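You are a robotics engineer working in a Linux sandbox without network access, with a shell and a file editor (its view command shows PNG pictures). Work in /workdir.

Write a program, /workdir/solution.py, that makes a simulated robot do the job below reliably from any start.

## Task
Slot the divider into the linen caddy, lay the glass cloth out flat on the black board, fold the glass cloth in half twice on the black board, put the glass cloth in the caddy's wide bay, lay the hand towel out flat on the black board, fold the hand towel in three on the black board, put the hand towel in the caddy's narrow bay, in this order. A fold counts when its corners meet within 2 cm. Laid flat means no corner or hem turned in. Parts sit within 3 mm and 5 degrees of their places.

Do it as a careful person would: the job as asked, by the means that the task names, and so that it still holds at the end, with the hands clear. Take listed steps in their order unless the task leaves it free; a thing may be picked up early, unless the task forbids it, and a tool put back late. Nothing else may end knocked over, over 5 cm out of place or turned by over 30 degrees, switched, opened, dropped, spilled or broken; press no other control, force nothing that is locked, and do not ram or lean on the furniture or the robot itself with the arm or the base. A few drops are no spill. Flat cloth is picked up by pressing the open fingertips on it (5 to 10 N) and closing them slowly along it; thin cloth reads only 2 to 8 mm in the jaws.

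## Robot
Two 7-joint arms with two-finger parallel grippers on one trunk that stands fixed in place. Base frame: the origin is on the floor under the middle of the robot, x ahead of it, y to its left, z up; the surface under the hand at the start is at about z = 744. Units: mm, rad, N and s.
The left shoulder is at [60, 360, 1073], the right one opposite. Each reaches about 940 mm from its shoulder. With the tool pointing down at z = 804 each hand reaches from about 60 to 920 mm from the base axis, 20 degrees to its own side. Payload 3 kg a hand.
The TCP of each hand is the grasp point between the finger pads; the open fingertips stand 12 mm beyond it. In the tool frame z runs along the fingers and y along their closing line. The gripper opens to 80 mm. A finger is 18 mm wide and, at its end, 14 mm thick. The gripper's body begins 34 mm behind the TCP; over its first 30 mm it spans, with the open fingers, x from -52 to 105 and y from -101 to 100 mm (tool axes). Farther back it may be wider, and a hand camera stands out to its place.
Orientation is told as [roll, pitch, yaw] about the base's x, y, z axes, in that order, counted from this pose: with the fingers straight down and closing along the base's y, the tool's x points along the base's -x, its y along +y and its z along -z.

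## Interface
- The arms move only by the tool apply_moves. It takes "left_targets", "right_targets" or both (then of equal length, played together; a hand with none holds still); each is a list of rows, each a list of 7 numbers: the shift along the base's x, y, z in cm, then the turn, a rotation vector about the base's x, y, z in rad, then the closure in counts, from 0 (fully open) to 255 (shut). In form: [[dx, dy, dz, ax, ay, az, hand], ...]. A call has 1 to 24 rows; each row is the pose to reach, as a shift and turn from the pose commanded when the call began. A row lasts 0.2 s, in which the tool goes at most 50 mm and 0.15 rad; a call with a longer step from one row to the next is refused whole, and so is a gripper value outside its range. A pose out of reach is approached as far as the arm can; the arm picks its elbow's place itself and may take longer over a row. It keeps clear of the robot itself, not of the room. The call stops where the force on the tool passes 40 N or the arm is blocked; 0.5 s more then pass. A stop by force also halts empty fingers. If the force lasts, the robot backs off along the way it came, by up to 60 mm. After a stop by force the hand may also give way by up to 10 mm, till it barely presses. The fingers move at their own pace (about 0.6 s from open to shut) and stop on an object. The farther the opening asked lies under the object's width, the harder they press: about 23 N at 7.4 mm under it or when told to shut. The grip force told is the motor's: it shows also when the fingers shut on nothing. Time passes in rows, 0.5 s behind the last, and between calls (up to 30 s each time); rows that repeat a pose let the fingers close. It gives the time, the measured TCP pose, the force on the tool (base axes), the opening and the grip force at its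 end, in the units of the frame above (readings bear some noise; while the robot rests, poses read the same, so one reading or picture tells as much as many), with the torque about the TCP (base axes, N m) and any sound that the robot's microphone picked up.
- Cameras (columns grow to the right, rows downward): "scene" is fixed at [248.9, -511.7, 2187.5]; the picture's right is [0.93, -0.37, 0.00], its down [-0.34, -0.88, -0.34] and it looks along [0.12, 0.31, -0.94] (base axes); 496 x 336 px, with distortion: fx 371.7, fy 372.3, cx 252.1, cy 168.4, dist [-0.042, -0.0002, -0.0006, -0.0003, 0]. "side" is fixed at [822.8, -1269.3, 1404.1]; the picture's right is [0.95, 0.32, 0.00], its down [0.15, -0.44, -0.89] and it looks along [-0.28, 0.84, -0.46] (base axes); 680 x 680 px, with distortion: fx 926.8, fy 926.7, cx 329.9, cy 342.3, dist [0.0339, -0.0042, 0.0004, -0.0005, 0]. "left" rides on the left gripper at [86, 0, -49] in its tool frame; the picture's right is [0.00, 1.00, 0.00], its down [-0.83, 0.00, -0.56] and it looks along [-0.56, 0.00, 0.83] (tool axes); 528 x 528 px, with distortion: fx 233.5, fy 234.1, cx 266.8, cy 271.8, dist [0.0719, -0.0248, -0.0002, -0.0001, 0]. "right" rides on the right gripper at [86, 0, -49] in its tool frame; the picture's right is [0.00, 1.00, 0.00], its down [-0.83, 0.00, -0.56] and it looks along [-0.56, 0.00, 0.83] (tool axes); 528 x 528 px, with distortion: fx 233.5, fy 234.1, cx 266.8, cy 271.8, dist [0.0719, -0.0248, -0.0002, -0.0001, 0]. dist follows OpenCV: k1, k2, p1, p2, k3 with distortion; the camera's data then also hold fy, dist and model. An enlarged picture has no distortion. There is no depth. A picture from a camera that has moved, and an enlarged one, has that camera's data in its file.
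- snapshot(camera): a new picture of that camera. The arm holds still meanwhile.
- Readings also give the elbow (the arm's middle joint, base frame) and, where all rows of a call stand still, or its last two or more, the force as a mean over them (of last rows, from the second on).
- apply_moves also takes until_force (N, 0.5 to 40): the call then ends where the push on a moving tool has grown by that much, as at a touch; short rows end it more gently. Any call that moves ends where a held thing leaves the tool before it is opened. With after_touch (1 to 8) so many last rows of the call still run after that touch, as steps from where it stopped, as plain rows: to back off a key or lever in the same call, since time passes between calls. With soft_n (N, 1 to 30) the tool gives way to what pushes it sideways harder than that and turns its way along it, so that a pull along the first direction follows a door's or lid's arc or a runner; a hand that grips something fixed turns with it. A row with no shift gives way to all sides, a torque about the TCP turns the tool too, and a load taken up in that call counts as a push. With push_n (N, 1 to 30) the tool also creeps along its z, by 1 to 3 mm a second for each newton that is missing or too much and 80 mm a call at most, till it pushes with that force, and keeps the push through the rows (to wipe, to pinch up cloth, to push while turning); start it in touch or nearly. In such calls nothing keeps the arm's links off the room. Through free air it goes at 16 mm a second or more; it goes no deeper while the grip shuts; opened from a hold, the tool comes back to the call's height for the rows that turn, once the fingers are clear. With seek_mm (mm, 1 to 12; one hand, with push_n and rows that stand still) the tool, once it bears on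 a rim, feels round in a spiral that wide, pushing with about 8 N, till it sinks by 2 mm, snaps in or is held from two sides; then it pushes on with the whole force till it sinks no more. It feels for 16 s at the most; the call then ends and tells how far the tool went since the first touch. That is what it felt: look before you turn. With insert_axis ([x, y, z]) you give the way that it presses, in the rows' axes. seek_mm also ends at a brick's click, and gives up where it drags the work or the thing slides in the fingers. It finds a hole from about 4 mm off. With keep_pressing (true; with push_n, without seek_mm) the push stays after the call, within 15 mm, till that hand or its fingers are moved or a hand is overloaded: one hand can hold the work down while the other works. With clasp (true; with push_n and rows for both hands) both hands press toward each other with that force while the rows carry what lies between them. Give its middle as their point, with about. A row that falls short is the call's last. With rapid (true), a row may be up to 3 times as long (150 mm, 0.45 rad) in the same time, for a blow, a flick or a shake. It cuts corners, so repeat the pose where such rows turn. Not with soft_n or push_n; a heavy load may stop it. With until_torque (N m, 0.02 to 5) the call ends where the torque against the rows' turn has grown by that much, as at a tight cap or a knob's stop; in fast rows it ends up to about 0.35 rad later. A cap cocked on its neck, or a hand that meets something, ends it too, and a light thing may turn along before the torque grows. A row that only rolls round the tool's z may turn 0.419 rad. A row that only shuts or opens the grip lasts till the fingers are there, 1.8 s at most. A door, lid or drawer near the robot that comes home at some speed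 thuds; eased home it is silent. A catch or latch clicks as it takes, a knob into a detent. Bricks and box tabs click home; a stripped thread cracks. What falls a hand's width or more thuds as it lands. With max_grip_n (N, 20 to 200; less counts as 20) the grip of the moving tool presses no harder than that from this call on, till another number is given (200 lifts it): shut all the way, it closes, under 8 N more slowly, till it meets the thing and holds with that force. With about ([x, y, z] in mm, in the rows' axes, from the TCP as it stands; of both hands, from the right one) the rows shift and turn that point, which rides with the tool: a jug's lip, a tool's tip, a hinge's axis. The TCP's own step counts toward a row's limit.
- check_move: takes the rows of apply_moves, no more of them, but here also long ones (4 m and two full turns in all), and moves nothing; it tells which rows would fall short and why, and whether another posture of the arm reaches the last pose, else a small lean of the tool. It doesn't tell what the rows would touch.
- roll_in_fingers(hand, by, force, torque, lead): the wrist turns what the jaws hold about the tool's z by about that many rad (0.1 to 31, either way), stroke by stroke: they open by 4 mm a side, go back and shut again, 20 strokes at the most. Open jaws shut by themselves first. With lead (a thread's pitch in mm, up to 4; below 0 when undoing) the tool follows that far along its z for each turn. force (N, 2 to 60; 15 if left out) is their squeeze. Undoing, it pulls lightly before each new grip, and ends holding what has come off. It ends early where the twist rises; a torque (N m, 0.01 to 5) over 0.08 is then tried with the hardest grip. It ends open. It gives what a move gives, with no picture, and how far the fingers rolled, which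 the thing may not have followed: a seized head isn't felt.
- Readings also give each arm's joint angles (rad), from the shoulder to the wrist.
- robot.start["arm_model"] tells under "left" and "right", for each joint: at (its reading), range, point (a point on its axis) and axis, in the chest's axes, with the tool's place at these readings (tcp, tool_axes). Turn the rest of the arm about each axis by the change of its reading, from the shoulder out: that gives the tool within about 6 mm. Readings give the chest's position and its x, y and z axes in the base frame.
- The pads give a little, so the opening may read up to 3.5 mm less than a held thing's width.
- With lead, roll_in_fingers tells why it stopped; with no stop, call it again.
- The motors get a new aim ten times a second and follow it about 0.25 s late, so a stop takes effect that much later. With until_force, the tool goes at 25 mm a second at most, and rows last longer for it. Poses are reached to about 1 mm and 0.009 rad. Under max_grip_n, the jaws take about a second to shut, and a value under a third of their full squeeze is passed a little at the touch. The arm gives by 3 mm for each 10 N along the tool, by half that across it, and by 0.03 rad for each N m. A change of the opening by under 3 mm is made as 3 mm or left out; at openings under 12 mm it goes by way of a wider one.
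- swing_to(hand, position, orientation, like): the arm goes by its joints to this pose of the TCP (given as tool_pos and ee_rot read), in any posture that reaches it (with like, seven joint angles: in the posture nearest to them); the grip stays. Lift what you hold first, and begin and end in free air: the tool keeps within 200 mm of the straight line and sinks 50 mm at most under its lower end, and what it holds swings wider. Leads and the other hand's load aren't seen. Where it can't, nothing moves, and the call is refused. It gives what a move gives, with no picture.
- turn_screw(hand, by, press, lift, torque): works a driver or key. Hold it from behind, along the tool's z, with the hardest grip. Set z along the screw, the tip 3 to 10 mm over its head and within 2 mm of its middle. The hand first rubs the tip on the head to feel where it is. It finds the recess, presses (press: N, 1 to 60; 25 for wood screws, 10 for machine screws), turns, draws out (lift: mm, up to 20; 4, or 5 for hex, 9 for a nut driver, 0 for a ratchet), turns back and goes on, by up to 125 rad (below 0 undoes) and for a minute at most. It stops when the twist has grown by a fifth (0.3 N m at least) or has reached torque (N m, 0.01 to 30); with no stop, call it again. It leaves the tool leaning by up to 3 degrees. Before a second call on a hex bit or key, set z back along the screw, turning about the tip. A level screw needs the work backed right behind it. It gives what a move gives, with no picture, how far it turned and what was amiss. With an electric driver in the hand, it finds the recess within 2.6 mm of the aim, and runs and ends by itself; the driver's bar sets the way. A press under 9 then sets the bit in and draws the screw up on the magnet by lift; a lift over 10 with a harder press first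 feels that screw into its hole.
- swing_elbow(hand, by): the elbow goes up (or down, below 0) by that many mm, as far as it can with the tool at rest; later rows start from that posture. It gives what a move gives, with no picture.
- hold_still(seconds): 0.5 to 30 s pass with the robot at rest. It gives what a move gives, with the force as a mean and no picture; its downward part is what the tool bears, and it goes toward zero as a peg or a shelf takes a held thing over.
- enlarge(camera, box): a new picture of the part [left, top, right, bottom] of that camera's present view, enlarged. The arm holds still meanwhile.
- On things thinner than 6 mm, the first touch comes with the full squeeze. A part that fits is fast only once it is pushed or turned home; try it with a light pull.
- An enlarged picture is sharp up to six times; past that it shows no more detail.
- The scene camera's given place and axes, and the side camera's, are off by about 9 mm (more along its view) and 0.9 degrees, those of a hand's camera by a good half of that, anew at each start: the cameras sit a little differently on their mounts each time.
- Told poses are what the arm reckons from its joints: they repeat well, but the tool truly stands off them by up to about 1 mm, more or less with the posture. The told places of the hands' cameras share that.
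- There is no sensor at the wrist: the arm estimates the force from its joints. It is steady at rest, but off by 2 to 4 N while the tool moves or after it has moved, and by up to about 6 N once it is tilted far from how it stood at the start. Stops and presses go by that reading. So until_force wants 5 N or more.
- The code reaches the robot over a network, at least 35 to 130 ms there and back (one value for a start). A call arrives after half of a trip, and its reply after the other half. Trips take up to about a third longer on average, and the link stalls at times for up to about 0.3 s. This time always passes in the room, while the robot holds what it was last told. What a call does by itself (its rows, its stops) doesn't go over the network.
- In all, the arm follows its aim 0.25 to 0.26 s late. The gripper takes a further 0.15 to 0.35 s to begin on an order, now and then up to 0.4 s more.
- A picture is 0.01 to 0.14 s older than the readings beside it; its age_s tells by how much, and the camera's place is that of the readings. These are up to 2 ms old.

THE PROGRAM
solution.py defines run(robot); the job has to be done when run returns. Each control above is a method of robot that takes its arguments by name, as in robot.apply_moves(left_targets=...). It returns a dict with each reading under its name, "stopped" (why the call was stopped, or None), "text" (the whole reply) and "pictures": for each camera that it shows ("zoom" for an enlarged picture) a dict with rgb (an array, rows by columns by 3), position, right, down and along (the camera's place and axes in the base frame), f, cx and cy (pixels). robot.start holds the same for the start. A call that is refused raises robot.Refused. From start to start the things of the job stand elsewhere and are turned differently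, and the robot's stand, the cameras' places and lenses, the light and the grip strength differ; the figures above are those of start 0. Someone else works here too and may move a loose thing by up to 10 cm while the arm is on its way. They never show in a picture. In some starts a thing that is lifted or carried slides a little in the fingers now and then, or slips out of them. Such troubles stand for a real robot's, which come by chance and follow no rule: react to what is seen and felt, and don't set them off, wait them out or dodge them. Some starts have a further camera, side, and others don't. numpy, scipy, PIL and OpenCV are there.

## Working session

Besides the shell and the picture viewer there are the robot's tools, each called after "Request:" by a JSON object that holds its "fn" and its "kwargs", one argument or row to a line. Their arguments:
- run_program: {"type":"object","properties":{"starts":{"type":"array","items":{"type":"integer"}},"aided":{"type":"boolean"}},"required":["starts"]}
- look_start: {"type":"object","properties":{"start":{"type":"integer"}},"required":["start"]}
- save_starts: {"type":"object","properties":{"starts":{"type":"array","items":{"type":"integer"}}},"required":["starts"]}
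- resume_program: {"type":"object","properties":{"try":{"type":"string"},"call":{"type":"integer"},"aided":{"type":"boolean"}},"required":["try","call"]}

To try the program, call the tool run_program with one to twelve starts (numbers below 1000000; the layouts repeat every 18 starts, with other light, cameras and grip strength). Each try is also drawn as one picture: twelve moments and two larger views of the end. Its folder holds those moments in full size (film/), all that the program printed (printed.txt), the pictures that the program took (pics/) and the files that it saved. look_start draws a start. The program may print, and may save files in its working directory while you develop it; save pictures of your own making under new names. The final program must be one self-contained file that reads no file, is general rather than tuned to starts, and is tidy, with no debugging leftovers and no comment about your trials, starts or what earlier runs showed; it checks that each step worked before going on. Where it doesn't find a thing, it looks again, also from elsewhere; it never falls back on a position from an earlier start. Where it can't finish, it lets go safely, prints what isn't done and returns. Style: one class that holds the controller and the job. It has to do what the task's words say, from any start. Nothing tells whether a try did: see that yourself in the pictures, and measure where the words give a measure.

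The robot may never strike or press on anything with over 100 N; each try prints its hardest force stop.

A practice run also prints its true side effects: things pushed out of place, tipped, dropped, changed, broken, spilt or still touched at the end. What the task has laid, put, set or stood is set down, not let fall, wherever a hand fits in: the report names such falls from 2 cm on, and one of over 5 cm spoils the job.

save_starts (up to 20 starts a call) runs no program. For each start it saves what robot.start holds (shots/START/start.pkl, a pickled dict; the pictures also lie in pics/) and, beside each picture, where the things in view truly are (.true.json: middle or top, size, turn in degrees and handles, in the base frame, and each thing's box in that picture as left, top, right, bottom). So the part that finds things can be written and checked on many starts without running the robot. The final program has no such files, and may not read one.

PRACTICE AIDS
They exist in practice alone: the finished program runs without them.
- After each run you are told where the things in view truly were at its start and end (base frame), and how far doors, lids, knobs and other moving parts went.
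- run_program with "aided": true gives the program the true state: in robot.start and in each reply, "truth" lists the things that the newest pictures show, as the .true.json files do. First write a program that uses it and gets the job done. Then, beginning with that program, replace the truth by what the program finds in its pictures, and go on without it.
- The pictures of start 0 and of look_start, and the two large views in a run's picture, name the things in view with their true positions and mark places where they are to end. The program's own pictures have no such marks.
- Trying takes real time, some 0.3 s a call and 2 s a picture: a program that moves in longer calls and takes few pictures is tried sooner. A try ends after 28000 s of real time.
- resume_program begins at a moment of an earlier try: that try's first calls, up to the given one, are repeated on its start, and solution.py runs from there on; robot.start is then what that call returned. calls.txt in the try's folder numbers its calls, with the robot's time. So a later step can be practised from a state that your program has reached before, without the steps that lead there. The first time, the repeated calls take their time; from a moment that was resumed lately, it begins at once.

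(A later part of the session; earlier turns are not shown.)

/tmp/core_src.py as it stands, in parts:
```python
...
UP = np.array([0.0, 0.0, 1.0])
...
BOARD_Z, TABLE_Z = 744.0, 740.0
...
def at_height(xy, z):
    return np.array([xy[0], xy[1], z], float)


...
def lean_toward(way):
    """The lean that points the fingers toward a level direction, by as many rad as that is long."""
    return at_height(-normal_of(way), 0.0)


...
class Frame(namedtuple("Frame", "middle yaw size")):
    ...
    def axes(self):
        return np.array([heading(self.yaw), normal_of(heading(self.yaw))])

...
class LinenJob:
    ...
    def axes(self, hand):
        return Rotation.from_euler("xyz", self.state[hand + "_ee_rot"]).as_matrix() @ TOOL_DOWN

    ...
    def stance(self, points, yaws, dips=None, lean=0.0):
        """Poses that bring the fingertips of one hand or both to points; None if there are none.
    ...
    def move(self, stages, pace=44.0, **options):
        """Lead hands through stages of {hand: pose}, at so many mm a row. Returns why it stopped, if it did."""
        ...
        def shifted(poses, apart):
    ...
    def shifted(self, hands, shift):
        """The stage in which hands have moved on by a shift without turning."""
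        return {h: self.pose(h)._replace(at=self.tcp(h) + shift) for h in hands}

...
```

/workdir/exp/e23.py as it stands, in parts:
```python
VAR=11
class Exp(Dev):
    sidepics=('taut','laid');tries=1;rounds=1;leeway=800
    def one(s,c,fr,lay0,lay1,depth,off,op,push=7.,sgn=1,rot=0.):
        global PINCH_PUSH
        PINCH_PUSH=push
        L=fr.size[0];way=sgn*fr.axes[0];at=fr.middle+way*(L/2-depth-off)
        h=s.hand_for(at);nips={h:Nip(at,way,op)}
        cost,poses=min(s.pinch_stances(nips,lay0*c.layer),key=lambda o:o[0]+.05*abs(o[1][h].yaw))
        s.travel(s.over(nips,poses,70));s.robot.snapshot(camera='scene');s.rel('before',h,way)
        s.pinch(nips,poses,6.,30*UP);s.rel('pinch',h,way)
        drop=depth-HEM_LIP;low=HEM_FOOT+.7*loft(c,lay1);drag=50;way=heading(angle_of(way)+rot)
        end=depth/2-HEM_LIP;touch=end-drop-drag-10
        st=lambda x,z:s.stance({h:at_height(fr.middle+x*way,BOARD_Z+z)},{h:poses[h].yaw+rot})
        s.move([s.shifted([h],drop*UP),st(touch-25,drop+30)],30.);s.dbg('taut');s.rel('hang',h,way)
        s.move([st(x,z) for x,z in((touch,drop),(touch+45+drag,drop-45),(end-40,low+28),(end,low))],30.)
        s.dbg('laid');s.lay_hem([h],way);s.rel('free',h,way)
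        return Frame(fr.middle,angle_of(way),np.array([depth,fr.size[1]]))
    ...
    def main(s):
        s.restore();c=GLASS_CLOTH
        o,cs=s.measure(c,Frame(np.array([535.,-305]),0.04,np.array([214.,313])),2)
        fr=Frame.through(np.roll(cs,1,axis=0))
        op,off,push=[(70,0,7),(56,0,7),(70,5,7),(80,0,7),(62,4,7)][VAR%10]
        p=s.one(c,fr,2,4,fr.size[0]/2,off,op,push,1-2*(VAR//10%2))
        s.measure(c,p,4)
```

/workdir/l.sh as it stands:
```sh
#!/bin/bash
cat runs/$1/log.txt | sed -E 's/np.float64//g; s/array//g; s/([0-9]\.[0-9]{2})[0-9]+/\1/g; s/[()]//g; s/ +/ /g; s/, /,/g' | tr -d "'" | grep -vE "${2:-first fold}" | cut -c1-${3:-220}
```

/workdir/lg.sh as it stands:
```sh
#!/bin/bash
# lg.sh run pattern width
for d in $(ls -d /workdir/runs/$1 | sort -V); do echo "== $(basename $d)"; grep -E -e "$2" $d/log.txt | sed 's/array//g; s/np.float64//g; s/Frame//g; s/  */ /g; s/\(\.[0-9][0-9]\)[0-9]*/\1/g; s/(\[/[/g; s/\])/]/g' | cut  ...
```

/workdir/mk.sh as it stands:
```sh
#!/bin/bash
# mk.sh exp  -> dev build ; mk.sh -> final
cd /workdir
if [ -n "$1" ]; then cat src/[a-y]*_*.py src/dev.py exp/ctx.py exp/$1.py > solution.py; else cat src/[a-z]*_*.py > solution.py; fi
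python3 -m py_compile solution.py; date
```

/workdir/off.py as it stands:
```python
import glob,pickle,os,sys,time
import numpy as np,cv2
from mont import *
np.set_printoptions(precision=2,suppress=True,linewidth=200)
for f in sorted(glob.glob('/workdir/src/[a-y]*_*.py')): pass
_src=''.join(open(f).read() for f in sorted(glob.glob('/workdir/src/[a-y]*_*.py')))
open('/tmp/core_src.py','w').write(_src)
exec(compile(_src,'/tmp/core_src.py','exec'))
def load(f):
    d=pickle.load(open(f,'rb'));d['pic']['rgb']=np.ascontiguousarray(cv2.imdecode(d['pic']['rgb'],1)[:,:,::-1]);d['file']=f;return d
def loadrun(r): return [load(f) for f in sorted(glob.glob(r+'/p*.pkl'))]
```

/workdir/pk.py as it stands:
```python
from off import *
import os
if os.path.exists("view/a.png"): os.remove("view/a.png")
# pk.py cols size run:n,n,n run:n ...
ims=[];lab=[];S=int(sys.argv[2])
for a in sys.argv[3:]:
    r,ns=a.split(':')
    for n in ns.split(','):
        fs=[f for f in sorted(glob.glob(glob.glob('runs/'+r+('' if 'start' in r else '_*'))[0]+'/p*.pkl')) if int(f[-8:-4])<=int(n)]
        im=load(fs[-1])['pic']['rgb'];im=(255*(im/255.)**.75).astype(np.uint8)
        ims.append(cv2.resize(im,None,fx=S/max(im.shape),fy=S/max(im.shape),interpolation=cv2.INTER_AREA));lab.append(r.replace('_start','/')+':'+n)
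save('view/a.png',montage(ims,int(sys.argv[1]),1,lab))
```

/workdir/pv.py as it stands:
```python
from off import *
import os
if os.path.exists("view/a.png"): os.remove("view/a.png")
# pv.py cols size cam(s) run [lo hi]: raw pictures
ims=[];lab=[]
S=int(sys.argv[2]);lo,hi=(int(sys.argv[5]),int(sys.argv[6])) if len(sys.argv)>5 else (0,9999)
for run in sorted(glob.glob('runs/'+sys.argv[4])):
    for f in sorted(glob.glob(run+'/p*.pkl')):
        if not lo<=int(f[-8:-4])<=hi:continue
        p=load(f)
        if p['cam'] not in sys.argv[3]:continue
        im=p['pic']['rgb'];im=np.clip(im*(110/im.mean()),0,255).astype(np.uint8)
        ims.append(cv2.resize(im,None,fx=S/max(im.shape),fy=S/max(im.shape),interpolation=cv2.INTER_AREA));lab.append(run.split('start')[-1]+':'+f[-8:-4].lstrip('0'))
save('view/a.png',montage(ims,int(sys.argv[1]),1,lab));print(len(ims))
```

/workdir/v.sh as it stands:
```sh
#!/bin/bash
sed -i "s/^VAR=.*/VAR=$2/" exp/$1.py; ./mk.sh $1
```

```bash
cd /workdir; ./lg.sh '05[23]*' 'REL|measured|pinched|Error' 220; python3 pv.py 5 280 side,right,left '05[23]*' 7 99
```

```text
== 052_start27
[3 286|4] DBG measured {'layers': 2, 'size': [214., 313.], 'errors': [-21.2, 6.2, 3.1, 3.3], 'blunt': 2.1, 'strays': 12.75} [[452, -468, 745], [432, -155, 747], [427, -153, 749], [453, -468, 751]] 0.5
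[5 288|7] REL before 159/-97/-73 -155/-103/-71 -157/-108/-69 159/-96/-67 w 70.0
[7 294|33] pinched [('right', False, (2.30), 4.2, 40.3, (6.9))]
[8 295|39] REL pinch 121/-98/-29 -115/-104/-27 -117/-108/-25 121/-96/-23 w 3.8
[11 298|62] REL hang 32/-52/-144 16/-58/-142 12/-65/-142 44/-41/-139 w 4.2
[17 305|109] REL free -117/-62/-122 -138/-85/-116 -140/-94/-110 -103/-65/-122 w 19.9
[20 307|114] DBG measured {'layers': 4, 'size': [158.8, 204.9], 'errors': [ 3. , 9.3, 0.9, -3.9], 'blunt': 3.5, 'strays': 6.35} [[478, -272, 745], [454, -252, 751], [445, -250, 757], [475, -286, 745]] 0.24
== 053_start27
[3 286|5] DBG measured {'layers': 2, 'size': [214., 313.], 'errors': [-21.4, 5.8, 2.6, 3. ], 'blunt': 2.1, 'strays': 12.63} [[452, -468, 745], [432, -155, 747], [427, -153, 749], [453, -468, 751]] 0.5
[5 289|9] REL before -158/97/-72 155/102/-70 157/107/-68 -158/96/-66 w 56.0
[7 294|33] pinched [('right', False, (2.30), 4.2, 37.6, (7.4))]
[8 295|39] REL pinch -139/97/-31 132/104/-29 134/108/-27 -139/96/-25 w 4.2
[11 298|64] REL hang -7/60/-159 3/60/-157 6/67/-158 -21/54/-157 w 4.2
[17 306|110] REL free -158/98/-117 -150/96/-121 -143/101/-121 -161/97/-108 w 19.9
[20 307|116] DBG measured {'layers': 4, 'size': [158.6, 204.6], 'errors': [ 1. , 14.5, 3.1, -1.9], 'blunt': 1.42, 'strays': 3.56} [[447, -384, 749], [448, -376, 745], [443, -369, 745], [448, -387, 758]] 0.26
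10
```

View /workdir/view/a.png

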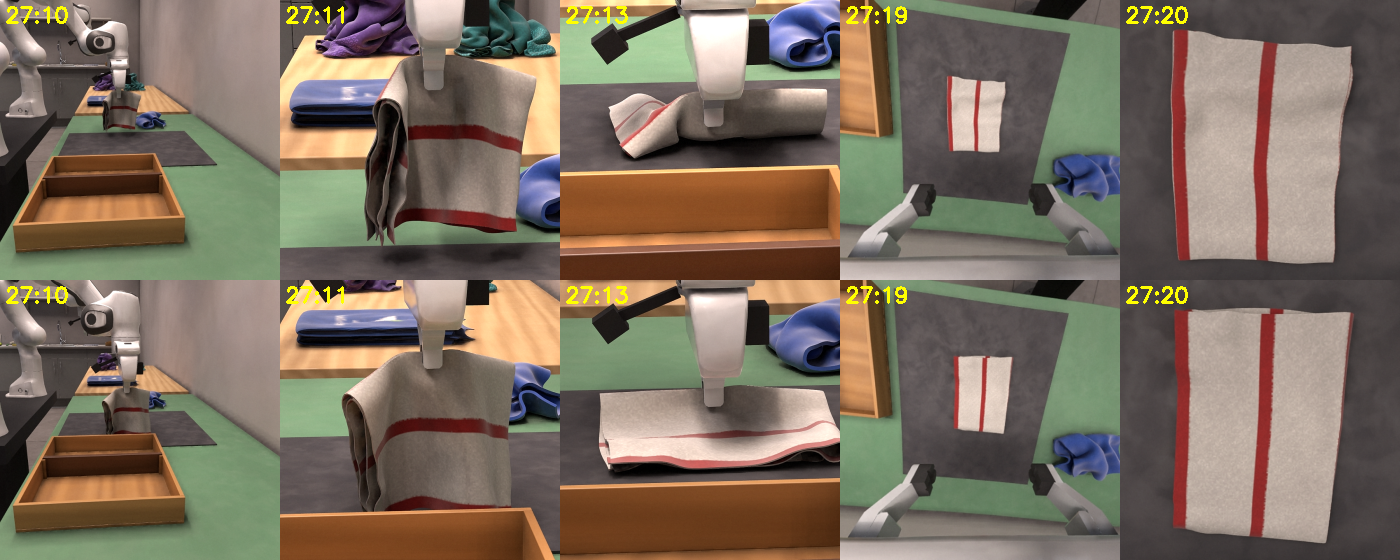

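```bash
cd /workdir && python3 - <<'E'
s=open('exp/e23.py').read()
s=s.replace("sgn=1,rot=0.):","sgn=1,rot=0.,side=0.,lean=0.):").replace("(L/2-depth-off)","(L/2-depth-off)+side*fr.axes[1]")
s=s.replace("st=lambda x,z:s.stance({h:at_height(fr.middle+x*way,BOARD_Z+z)},{h:poses[h].yaw+rot})","st=lambda x,z,l=0.:s.stance({h:at_height(fr.middle+side*fr.axes[1]+x*way,BOARD_Z+z)},{h:poses[h].yaw+rot},lean=lean_toward(l*way))")
s=s.replace("s.move([s.shifted([h],drop*UP),st(touch-25,drop+30)],30.)","s.move([st(.55*touch,.6*drop,lean),st(touch-15,drop,lean),st(touch-15,drop+20,lean)],30.)")
s=s.replace("op,off,push=[(70,0,7),(56,0,7),(70,5,7),(80,0,7),(62,4,7)][VAR%10]","op,off,push,side,lean=[(62,4,7,0,0),(62,4,7,16,0),(62,4,7,28,0),(62,4,7,16,.3),(56,4,7,12,0),(70,4,7,12,0)][VAR%10]").replace("1-2*(VAR//10%2))","1-2*(VAR//10%2),0.,side,lean)")
open('exp/e23.py','w').write(s)
E
./v.sh e23 0
```

```text
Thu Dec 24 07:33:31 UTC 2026
```

Request:
{"fn": "resume_program", "kwargs": {
  "try": "049_start27",
  "call": 164,
  "aided": true
}}

```text
start 27: the program ran to its end; ended at 305 s after 20 calls; force stops 0; side effects: none; picture: runs/054_start27/film.png
truly, at the start (base frame, mm): divider middle [741.0, -730.0, 766.0], turned 18.0 degrees; glass cloth middle [471.0, 39.0, 774.0], its own corners [[492.0, 18.0, 741.0], [493.0, -76.0, 757.0], [534.0, 0.0, 755.0], [405.0, 177.0, 741.0]], 16% lying open; black board top [575.0, -322.0, 744.0], turned -90.0 degrees; caddy's wide bay top [480.0, -836.0, 746.0], turned -90.0 degrees; hand towel middle [689.0, 56.0, 761.0], its own corners [[715.0, 52.0, 743.0], [744.0, -43.0, 765.0], [772.0, 33.0, 761.0], [710.0, 181.0, 746.0]], 31% lying open; caddy's narrow bay top [480.0, -651.0, 746.0], turned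 -90.0 degrees; linen caddy middle [480.0, -755.0, 767.0], turned -90.0 degrees
truly, at the end (base frame, mm): divider middle [479.0, -733.0, 772.0], turned 90.0 degrees; glass cloth middle [544.0, -327.0, 756.0], its own corners [[486.0, -275.0, 745.0], [463.0, -242.0, 752.0], [464.0, -247.0, 768.0], [499.0, -283.0, 745.0]], 22% lying open; black board top [575.0, -322.0, 744.0], turned -90.0 degrees; caddy's wide bay top [478.0, -836.0, 746.0], turned -90.0 degrees; hand towel middle [689.0, 56.0, 761.0], its own corners [[715.0, 52.0, 743.0], [744.0, -43.0, 765.0], [772.0, 33.0, 761.0], [710.0, 181.0, 746.0]], 31% lying open; caddy's narrow bay top [478.0, -651.0, 746.0], turned -90.0 degrees
```

```bash
cd /workdir && ./v.sh e23 1
```

```text
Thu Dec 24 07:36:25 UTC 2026
```

Request:
{"fn": "resume_program", "kwargs": {
  "try": "049_start27",
  "call": 164,
  "aided": true
}}

```text
start 27: the program ran to its end; ended at 304 s after 20 calls; force stops 0; side effects: none; picture: runs/055_start27/film.png
truly, at the start (base frame, mm): divider middle [741.0, -730.0, 766.0], turned 18.0 degrees; glass cloth middle [471.0, 39.0, 774.0], its own corners [[492.0, 18.0, 741.0], [493.0, -76.0, 757.0], [534.0, 0.0, 755.0], [405.0, 177.0, 741.0]], 16% lying open; black board top [575.0, -322.0, 744.0], turned -90.0 degrees; caddy's wide bay top [480.0, -836.0, 746.0], turned -90.0 degrees; hand towel middle [689.0, 56.0, 761.0], its own corners [[715.0, 52.0, 743.0], [744.0, -43.0, 765.0], [772.0, 33.0, 761.0], [710.0, 181.0, 746.0]], 31% lying open; caddy's narrow bay top [480.0, -651.0, 746.0], turned -90.0 degrees; linen caddy middle [480.0, -755.0, 767.0], turned -90.0 degrees
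truly, at the end (base frame, mm): divider middle [479.0, -733.0, 772.0], turned 90.0 degrees; glass cloth middle [552.0, -315.0, 752.0], its own corners [[487.0, -272.0, 745.0], [468.0, -230.0, 751.0], [463.0, -237.0, 754.0], [476.0, -267.0, 745.0]], 25% lying open; black board top [575.0, -322.0, 744.0], turned -90.0 degrees; caddy's wide bay top [478.0, -836.0, 746.0], turned -90.0 degrees; hand towel middle [689.0, 56.0, 761.0], its own corners [[715.0, 52.0, 743.0], [744.0, -43.0, 765.0], [772.0, 33.0, 761.0], [710.0, 181.0, 746.0]], 31% lying open; caddy's narrow bay top [478.0, -651.0, 746.0], turned -90.0 degrees
```

```bash
cd /workdir && ./v.sh e23 2
```

```text
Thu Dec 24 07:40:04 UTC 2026
```

Request:
{"fn": "resume_program", "kwargs": {
  "try": "049_start27",
  "call": 164,
  "aided": true
}}

```text
start 27: the program ran to its end; ended at 306 s after 20 calls; force stops 0; side effects: none; picture: runs/056_start27/film.png
truly, at the start (base frame, mm): divider middle [741.0, -730.0, 766.0], turned 18.0 degrees; glass cloth middle [471.0, 39.0, 774.0], its own corners [[492.0, 18.0, 741.0], [493.0, -76.0, 757.0], [534.0, 0.0, 755.0], [405.0, 177.0, 741.0]], 16% lying open; black board top [575.0, -322.0, 744.0], turned -90.0 degrees; caddy's wide bay top [480.0, -836.0, 746.0], turned -90.0 degrees; hand towel middle [689.0, 56.0, 761.0], its own corners [[715.0, 52.0, 743.0], [744.0, -43.0, 765.0], [772.0, 33.0, 761.0], [710.0, 181.0, 746.0]], 31% lying open; caddy's narrow bay top [480.0, -651.0, 746.0], turned -90.0 degrees; linen caddy middle [480.0, -755.0, 767.0], turned -90.0 degrees
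truly, at the end (base frame, mm): divider middle [479.0, -733.0, 772.0], turned 90.0 degrees; glass cloth middle [565.0, -302.0, 754.0], its own corners [[512.0, -306.0, 745.0], [467.0, -220.0, 752.0], [475.0, -220.0, 756.0], [512.0, -308.0, 746.0]], 23% lying open; black board top [575.0, -322.0, 744.0], turned -90.0 degrees; caddy's wide bay top [478.0, -836.0, 746.0], turned -90.0 degrees; hand towel middle [689.0, 56.0, 761.0], its own corners [[715.0, 52.0, 743.0], [744.0, -43.0, 765.0], [772.0, 33.0, 761.0], [710.0, 181.0, 746.0]], 31% lying open; caddy's narrow bay top [478.0, -651.0, 746.0], turned -90.0 degrees
```

```bash
cd /workdir; ./lg.sh '05[456]*' 'REL|4, .size|Error' 220; python3 pk.py 6 235 054:11,13,20 055:11,13,20 056:11,13,20
```

```text
== 054_start27
[5 288|8] REL before 162/-98/-74 -151/-103/-72 -153/-108/-70 162/-97/-68 w 61.9
[8 294|36] REL pinch 141/-85/-30 -123/-94/-27 -118/-95/-25 141/-83/-23 w 3.8
[11 296|56] REL hang 56/-59/-149 12/-79/-147 -18/-48/-149 51/-61/-147 w 3.8
[17 303|103] REL free -114/-55/-123 -148/-77/-116 -143/-76/-100 -106/-42/-123 w 19.9
[20 305|109] DBG measured {'layers': 4, 'size': [158.6, 204.7], 'errors': [ 4.7, -63. , -1.7, -7.2], 'blunt': 6.21, 'strays': 17.97} [[486, -275, 745], [463, -242, 752], [464, -247, 768], [499, -283, 745]] 0.22
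== 055_start27
[5 287|7] REL before 163/-113/-73 -151/-119/-71 -153/-124/-69 163/-112/-67 w 61.9
[8 293|41] REL pinch 147/-96/-29 -130/-101/-26 -127/-100/-24 146/-93/-22 w 3.8
[11 295|65] REL hang 65/-69/-149 10/-88/-147 -22/-62/-149 54/-75/-148 w 3.8
[17 302|149] REL free -119/-69/-121 -161/-86/-115 -155/-92/-112 -124/-80/-121 w 19.9
[20 304|156] DBG measured {'layers': 4, 'size': [158.5, 204.7], 'errors': [ -0.3, -17.3, -10.2, -0.8], 'blunt': 7.35, 'strays': 10.64} [[487, -272, 745], [468, -230, 751], [463, -237, 754], [476, -267, 745]] 0.25
== 056_start27
[5 288|8] REL before 163/-125/-72 -151/-131/-70 -153/-136/-68 163/-124/-66 w 61.9
[8 294|35] REL pinch 148/-115/-30 -137/-118/-27 -137/-119/-26 148/-113/-24 w 8.0
[11 296|51] REL hang 77/-68/-149 -0/-91/-149 -1/-92/-148 75/-69/-147 w 8.0
[17 304|97] REL free -85/-58/-121 -173/-99/-114 -173/-91/-110 -83/-58/-120 w 23.8
[20 305|102] DBG measured {'layers': 4, 'size': [158.6, 204.6], 'errors': [-56.3, -2.1, -4.6, 15.2], 'blunt': 4.88, 'strays': 21.18} [[512, -306, 745], [467, -220, 752], [475, -220, 756], [512, -308, 746]] 0.23
```

View /workdir/view/a.png

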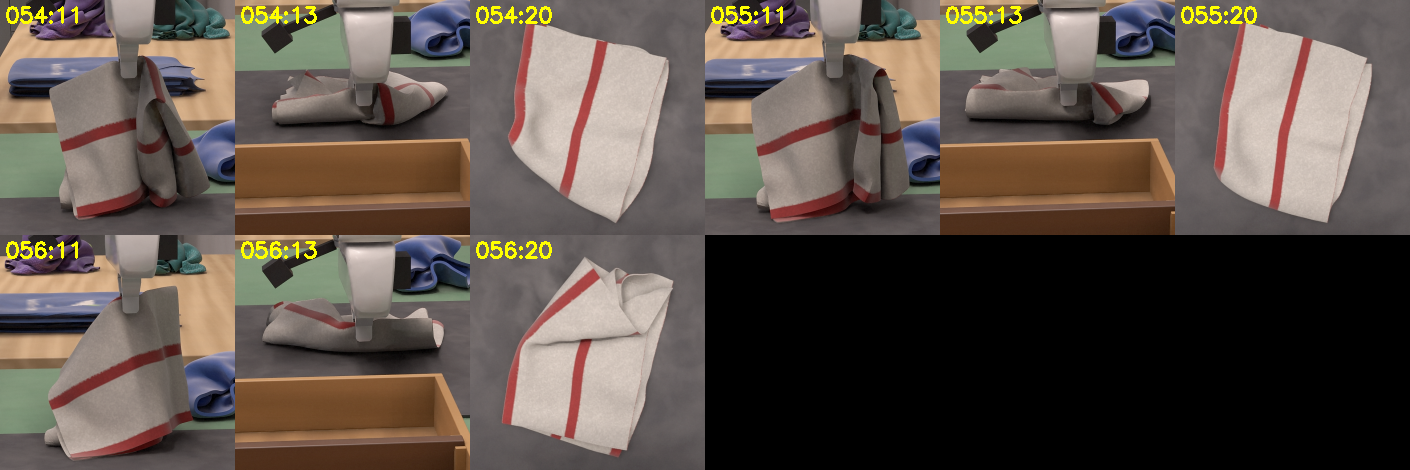

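```bash
cd /workdir && for r in $(ls -d runs/0{2[2-9],3[0-9],4[0-6]}_*); do grep -lq "fold hover" $r/log.txt 2>/dev/null && { echo "== $r"; ./l.sh "${r#runs/}" xxx 400 | grep -A14 "fold hover" | grep -E "pinched|fold down|misses" | sed -E 's/\{at.*w: /{/; s/DBG //' | cut -c1-150; }; done 2>/dev/null | head -90
```

```text
== runs/022_start19
[101 164|610] pinched [left,True,3.83,2.6,27.6,7.8,right,True,2.43,3.4,28.1,5.7]
[106 170|645] fold down {[2.6,2.9]} [[447,124,753],[456,-121,747],[594,-110,769],[599,133,767]] 0.67
[117 188|725] pinched [left,True,4.44,3.4,28.5,7.4,right,True,3.13,2.6,28.0,7.2]
[122 194|757] fold down {[3.1,2.6]} [[643,139,760],[658,-110,765],[583,-108,774],[575,130,767]] 0.32
[131 207|827] pinched [right,True,9.68,4.4,27.9,7.8]
== runs/022_start21
[137 252|1619] pinched [left,True,3.03,2.5,44.5,7.3,right,True,5.43,3.8,44.9,8.5]
[142 257|1662] fold down {[2.5,2.9]} [[681,-354,775],[570,-139,763],[402,-201,747],[496,-430,747]] 0.72
[153 274|1744] pinched [left,True,7.40,3.0,45.5,6.6,right,True,3.57,2.6,45.0,6.4]
[158 280|1792] fold down {[2.5,2.6]} [[698,-348,750],[563,-146,753],[623,-116,762],[711,-344,760]] 0.4
[167 293|1865] pinched [right,True,12.29,5.6,45.1,10.9]
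== runs/022_start22
[126 226|923] pinched [left,True,2.93,2.7,38.2,7.6,right,True,2.92,2.7,38.0,6.5]
[131 231|962] fold down {[2.7,2.7]} [[358,-72,747],[380,-318,749],[524,-306,764],[498,-70,769]] 0.68
[142 245|1024] pinched [left,True,3.23,2.7,37.7,7.4,right,True,7.53,2.4,38.6,9.2]
[147 250|1061] fold down {[2.7,2.4]} [[561,-42,763],[589,-296,762],[506,-306,753],[504,-60,765]] 0.34
[156 264|1130] pinched [right,True,7.92,6.9,15.7,5.9]
== runs/022_start23
[122 214|814] pinched [left,True,2.92,2.4,40.7,7.3,right,True,3.23,2.7,40.8,7.6]
[127 220|856] fold down {[2.4,2.7]} [[544,-141,770],[543,101,769],[401,115,747],[394,-133,747]] 0.67
[138 234|913] pinched [left,True,3.03,2.7,40.9,7.5,right,True,3.53,2.4,41.3,6.7]
[143 239|972] fold down {[2.7,2.4]} [[524,-140,752],[524,106,753],[608,111,767],[604,-140,757]] 0.36
[152 257|1074] pinched [right,True,9.87,6.2,11.2,7.5]
== runs/022_start24
[107 181|623] pinched [left,True,4.63,3.4,22.6,6.3,right,True,3.47,2.4,23.4,8.9]
[112 187|656] fold down {[3.4,2.4]} [[741,155,747],[802,-83,747],[645,-131,752],[610,107,754]] 0.68
== runs/022_start26
[112 205|838] pinched [left,True,3.37,2.7,28.4,6.8,right,True,3.96,3.5,29.3,5.8]
[117 210|876] fold down {[2.7,3.1]} [[594,-429,767],[483,-205,770],[346,-287,747],[464,-504,747]] 0.7
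[128 224|941] pinched [left,True,5.66,3.1,28.8,7.2,right,True,5.87,3.5,29.3,7.7]
[133 229|984] fold down {[2.7,3.5]} [[578,-445,754],[467,-226,755],[542,-193,762],[646,-415,755]] 0.35
[142 244|1061] pinched [right,True,8.64,7.0,26.5,7.8]
== runs/022_start27
[142 255|1107] pinched [left,True,5.01,1.8,42.1,6.6,right,True,5.55,2.8,42.0,9.2]
[147 263|1179] fold down {[1.8,1.8]} [[729,-432,748],[637,-139,753],[614,-149,755],[699,-447,756]] 0.52
[159 283|1259] pinched [left,True,2.73,2.4,41.6,6.5,right,True,8.33,3.5,41.7,8.8]
[164 291|1345] fold down {[2.1,2.1]} [[695,-283,747],[669,-255,756],[657,-255,766],[673,-294,746]] 0.27
[175 309|1442] pinched [right,True,2.58,1.0,41.8,6.5]
== runs/022_start28
[90 145|493] pinched [left,True,3.23,2.7,32.2,6.9,right,True,3.23,3.1,33.1,6.7]
[95 151|531] fold down {[2.4,3.1]} [[547,-170,750],[301,-172,753],[307,-24,760],[546,-7,769]] 0.68
[107 168|592] pinched [left,True,3.43,2.7,33.5,6.3,right,True,3.12,2.7,33.1,5.5]
[112 173|629] fold down {[2.7,2.7]} [[548,49,765],[301,27,770],[316,-56,766],[555,-19,753]] 0.34
[121 185|679] pinched [right,True,8.18,4.1,33.4,6.6]
== runs/025_start27
[8 258|23] pinched [left,True,4.43,1.8,42.0,7.6,right,True,1.40,1.8,42.6,7.2]
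[14 266|52] fold down {[1.8,1.8]} [[434,-533,766],[350,-234,761],[318,-239,746],[422,-532,747]] 0.48
== runs/026_start27
[8 258|18] pinched [left,True,4.62,1.8,42.0,6.9,right,True,1.50,1.8,42.1,7.1]
[17 270|53] fold down {[1.8,1.8]} [[492,-512,775],[406,-221,775],[373,-219,746],[463,-520,747]] 0.51
[30 287|84] pinched [left,True,3.91,2.4,42.0,7.7,right,True,3.11,3.1,42.3,-0.3]
[42 301|136] fold down {[2.4,3.1]} [[388,-291,748],[359,-209,784],[357,-209,776],[389,-293,746]] 0.23
== runs/027_start27
[8 257|15] pinched [left,True,1.80,1.8,42.0,7.2,right,True,3.33,2.1,42.1,9.3]
[20 274|73] fold down {[1.8,2.4]} [[641,-471,746],[568,-176,749],[538,-180,766],[614,-477,766]] 0.48
[34 295|137] pinched [left,True,5.21,2.4,41.6,6.8,right,True,2.31,2.1,42.2,11.2]
[46 310|243] fold down {[2.4,2.1]} [[587,-242,746],[398,-106,745],[540,-141,785],[565,-239,762]] 0.24
== runs/028_start27
[8 258|31] pinched [left,True,4.50,1.4,41.6,7.2,right,True,1.30,1.8,42.7,7.6]
[16 268|78] fold down {[1.0,1.8]} [[487,-518,777],[398,-226,771],[367,-222,746],[459,-523,747]] 0.52
[29 285|121] pinched [left,True,10.52,2.4,41.8,11.1,right,True,2.71,2.4,41.8,2.7]
[37 293|152] fold down {[2.4,2.4]} [[410,-335,748],[404,-303,779],[406,-302,776],[409,-335,746]] 0.23
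== runs/029_start27
[8 257|14] pinched [left,True,1.60,2.1,41.9,6.9,right,True,3.43,1.8,41.8,7.7]
[16 266|41] fold down {[2.1,1.8]} [[650,-452,748],[567,-162,755],[541,-165,772],[623,-453,776]] 0.51
[30 287|78] pinched [left,True,2.41,2.4,41.6,6.8,right,True,2.41,2.4,41.3,11.5]
[38 294|129] fold down {[2.4,2.4]} [[606,-301,745],[576,-276,766],[595,-270,782],[606,-301,747]] 0.26
== runs/042_start19
== runs/043_start19
[10 172|34] pinched [left,True,3.21,2.9,27.8,6.9,right,True,2.61,3.4,28.0,7.3]
[18 178|68] fold down {[2.6,3.1]} [[452,126,753],[457,-120,747],[598,-123,776],[598,122,777]] 0.66
[25 188|102] misses [32.3 27.6] [239.2 252.2] [225.3 248.5 227.6 257.8]
[30 195|122] pinched [left,True,3.61,3.9,28.4,5.9,right,True,2.61,2.6,27.6,6.5]
[38 201|159] fold down {[3.9,2.6]} [[634,126,776],[631,-118,772],[562,-124,770],[583,120,766]] 0.32
[45 211|194] misses [4.3 5.8] [113.2 259.9] [116.7 261.3 115.9 276.7]
[54 224|225] pinched [right,True,8.32,4.7,27.7,7.5]
== runs/044_start19
[10 171|29] pinched [left,True,3.61,2.6,27.9,6.4,right,True,2.41,3.4,27.4,6.8]
[18 178|60] fold down {[2.6,2.9]} [[451,127,753],[455,-118,747],[612,-119,778],[616,127,775]] 0.67
[25 188|88] misses [28.8 14.8] [241.5 252.1] [227.1 244.9 234.1 252.3]
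[30 195|103] pinched [left,True,3.61,3.9,28.0,6.9,right,True,3.11,3.4,28.6,7.6]
[38 201|130] fold down {[3.6,3.1]} [[620,125,775],[618,-117,764],[551,-120,753],[566,120,768]] 0.36
[45 210|158] misses [11.4 0.4] [115.3 255.7] [121. 246.7 115. 251.9]
[52 220|181] pinched [right,True,8.13,11.2,27.7,6.8]
== runs/045_start27
[12 263|25] pinched [left,True,4.92,1.8,42.0,7.4,right,True,1.60,1.8,42.2,6.6]
[20 271|49] fold down {[1.8,1.8]} [[453,-524,776],[370,-232,775],[335,-225,746],[421,-527,747]] 0.51
[33 280|81] misses [7.3 1.9] [214.3 318.9] [210.6 318.4 213.4 319.3]
[38 289|102] pinched [left,True,1.91,3.8,42.0,7.3,right,True,2.51,1.8,41.7,5.0]
```

```bash
cd /workdir && ls -t exp | head -12; for e in e17 e18 e19; do echo "## $e"; cat exp/$e.py | cut -c1-230; done
```

```text
e23.py
e20.py
ctx.py
e21.py
e22.py
ctx19.txt
e19.py
ctx27.txt
e18.py
e17.py
e16.py
e15.py
## e17
VAR=2
class Exp(Dev):
    fine=False;watch=['right']
    def main(s):
        global PINCH_PUSH
        s.restore();c=(GLASS_CLOTH,HAND_TOWEL)[VAR//100];s.cur=c.name;h='right';v=VAR%100
        trials=[[(32,14,.07,7),(32,6,.10,10),(32,6,.07,15),(45,6,.06,10),(60,6,.045,9)],[(60,6,.045,9),(72,6,.035,9),(72,6,.02,9),(60,6,.03,14),(50,6,.04,14),(72,6,.05,7)],[(30,6,.085,9),(26,6,.10,9),(34,6,.075,12),(30,6,.12,9)]][
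        for bite,gap,dip,PINCH_PUSH in trials:
            o=s.find_cloth(c,s.board.middle if 'P' not in dir() else P.middle,300.);P=Frame.around(o.points);P=P.facing(P.yaw+np.pi/2*np.argmax(P.size));s.dbg('look',outline=o.points,size=P.size)
            k=P.local(s.own(c.name).mean(0))*(-1 if v==2 else 1);out=P.axes[0]*np.sign(k[0]);L=P.size[0]
            loc=P.local(o.points);edge=P.middle+out*(loc[np.abs(loc[:,1])<12,0]*np.sign(k[0])).max()
            nip=Nip.at_edge(edge,-out,bite,0,gap)._replace(dip=dip);nips={h:nip}
            poses=min(s.pinch_stances(nips,4.),key=lambda o:abs(o[1][h].yaw-.3))[1];yaw=poses[h].yaw
            s.travel(s.over(nips,poses,70));s.log('TRIAL',bite,gap,dip,PINCH_PUSH)
            if not s.pinch(nips,poses,7.,at_height(-16*out,50)): continue
            s.zoom(s.tcp(h)-[0,0,30],75);s.robot.snapshot(camera=h);s.dbg('see',w=s.width(h))
            s.move([s.stance({h:at_height(nip.at-60*out,BOARD_Z+110)},{h:yaw})],25.);s.zoom(s.tcp(h)-[0,0,50],95);s.dbg('see',w=s.width(h))
            s.move([s.stance({h:at_height(nip.at-20*out,BOARD_Z+22)},{h:yaw})],20.)
            s.lay_hem([h],out)
        s.find_cloth(c,P.middle,300.);s.dbg('end')
## e18
VAR=1
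class Exp(Dev):
    fine=False;watch=['right']
    def packet(s,c,near):
        o=s.find_cloth(c,near,300.);P=Frame.around(o.points);P=P.facing(P.yaw+np.pi/2*np.argmax(P.size));s.dbg('look',outline=o.points,size=P.size)
        k=P.local(s.own(c.name).mean(0));out=P.axes[0]*np.sign(k[0])
        loc=P.local(o.points);return P,out,P.middle+out*(loc[np.abs(loc[:,1])<12,0]*np.sign(k[0])).max()
    def main(s):
        global PINCH_PUSH
        s.restore();c=(GLASS_CLOTH,HAND_TOWEL)[VAR//100];s.cur=c.name;h='right';v=VAR%100
        trials=[[(60,6,.045,9)]*4,[(30,22,.09,7),(30,22,.11,7),(26,18,.12,7)]][v];near=s.board.middle
        for bite,gap,dip,PINCH_PUSH in trials:
            P,out,edge=s.packet(c,near);near=P.middle
            if v==1:
                goal=s.board.world((-110,228));way=s.board.axes[1];swing=wrap(angle_of(way)-angle_of(out));mid=goal-way*np.linalg.norm(edge-P.middle)
                nips={h:Nip(P.middle,-out,80.,0.,0.)};poses=min(s.pinch_stances(nips,4.),key=lambda o:abs(o[1][h].yaw+swing/2-.6))[1];yaw=poses[h].yaw
                s.travel(s.over(nips,poses,70));s.move([s.over(nips,poses,8)],30.)
                s.grip([h],[80.]*6,push_n=3.);s.log('pressed',fingertips(s.pose(h)),s.force(h))
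                s.move([{h:Pose(at_height(mid,s.tcp(h)[2]-.5),yaw+swing,80.,np.zeros(3))}],20.);s.log('slid',fingertips(s.pose(h)),s.force(h))
                s.move([s.shifted([h],100*UP)]);P,out,edge=s.packet(c,mid);near=mid;s.log('overhang',s.board.outside(edge))
            nip=Nip.at_edge(edge,-out,bite,0,gap)._replace(dip=dip);nips={h:nip}
            poses=min(s.pinch_stances(nips,4.),key=lambda o:abs(o[1][h].yaw-.3))[1];yaw=poses[h].yaw
            s.travel(s.over(nips,poses,70));s.log('TRIAL',bite,gap,dip,PINCH_PUSH)
            if not s.pinch(nips,poses,7.,at_height(-16*out,50)): continue
            s.zoom(s.tcp(h)-[0,0,30],75);s.robot.snapshot(camera=h);s.dbg('see',w=s.width(h))
            S=lambda a,z,**k:{h:s.stance({h:at_height(nip.at+a*out,BOARD_Z+z)},{h:yaw})[h]._replace(**k)}
            s.move([S(-60,110)],25.);s.dbg('see',w=s.width(h))
            if v==0:
                s.move([S(10,8)],20.);s.grip([h],[0,0,0],push_n=3.);s.zoom(s.tcp(h),75);z=fingertips(s.pose(h))[2]-BOARD_Z-.5
                s.move([S(10-d/2,z,opening=7+d) for d in(12,24,36,48,60)],20.);s.zoom(s.tcp(h),75);s.move([s.shifted([h],100*UP)])
            else:
                s.move([S(-20,22)],20.);s.lay_hem([h],out)
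        s.find_cloth(c,P.middle,300.);s.dbg('end')
## e19
VAR=10
class Exp(Dev):
    sidepics=('carry','peeled');tries=1;rounds=2
    def main(s):
        s.restore();c=(GLASS_CLOTH,HAND_TOWEL)[VAR//10];s.cur=c.name
        if VAR//10: s.heap=None
        if VAR%10==0: return s.put_away(c,[])
        o=s.find_cloth(c,s.board.middle,380.);P=Frame.around(o.points);P=P.facing(P.yaw+np.pi/2*np.argmax(P.size))
        if P.local(s.own(c.name).mean(0))[0]<0:P=P.facing(P.yaw+np.pi)
        s.stow(c,P,np.sign(P.local(s.own(c.name).mean(0))[1]))
```

```bash
cd /workdir && for r in 022_start27 026_start27 027_start27 028_start27 029_start27 045_start27; do echo "== $r"; ./l.sh $r xxx 600 | grep -A4 "fold down" | grep -E "DBG look" | sed -E 's/DBG look \{.*\}//' | cut -c1-150; done; python3 pk.py 4 350 029:32,33 045:40,41 027:36,37 028:31,32
```

```text
== 022_start27
[154 275|1220]  [[732,-430,747],[639,-138,751],[625,-142,748],[712,-441,749]] 0.52
[172 302|1419]  [[695,-276,746],[677,-258,763],[674,-292,748],[674,-286,747]] 0.28
== 026_start27
[27 278|72]  [[462,-518,749],[376,-222,752],[373,-218,746],[463,-520,747]] 0.52
[52 310|161]  [[390,-296,748],[352,-222,784],[345,-196,761],[391,-298,746]] 0.23
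== 027_start27
== 028_start27
[26 276|104]  [[458,-524,749],[373,-230,755],[368,-219,746],[459,-522,747]] 0.52
== 029_start27
[48 303|170]  [[610,-315,745],[587,-317,759],[607,-330,752],[610,-316,746]] 0.26
== 045_start27
[33 280|81]  [[421,-528,749],[333,-237,754],[328,-226,746],[420,-529,747]] 0.51
[58 307|188]  [[376,-381,748],[382,-389,745],[484,-145,746],[378,-383,747]] 0.3
```

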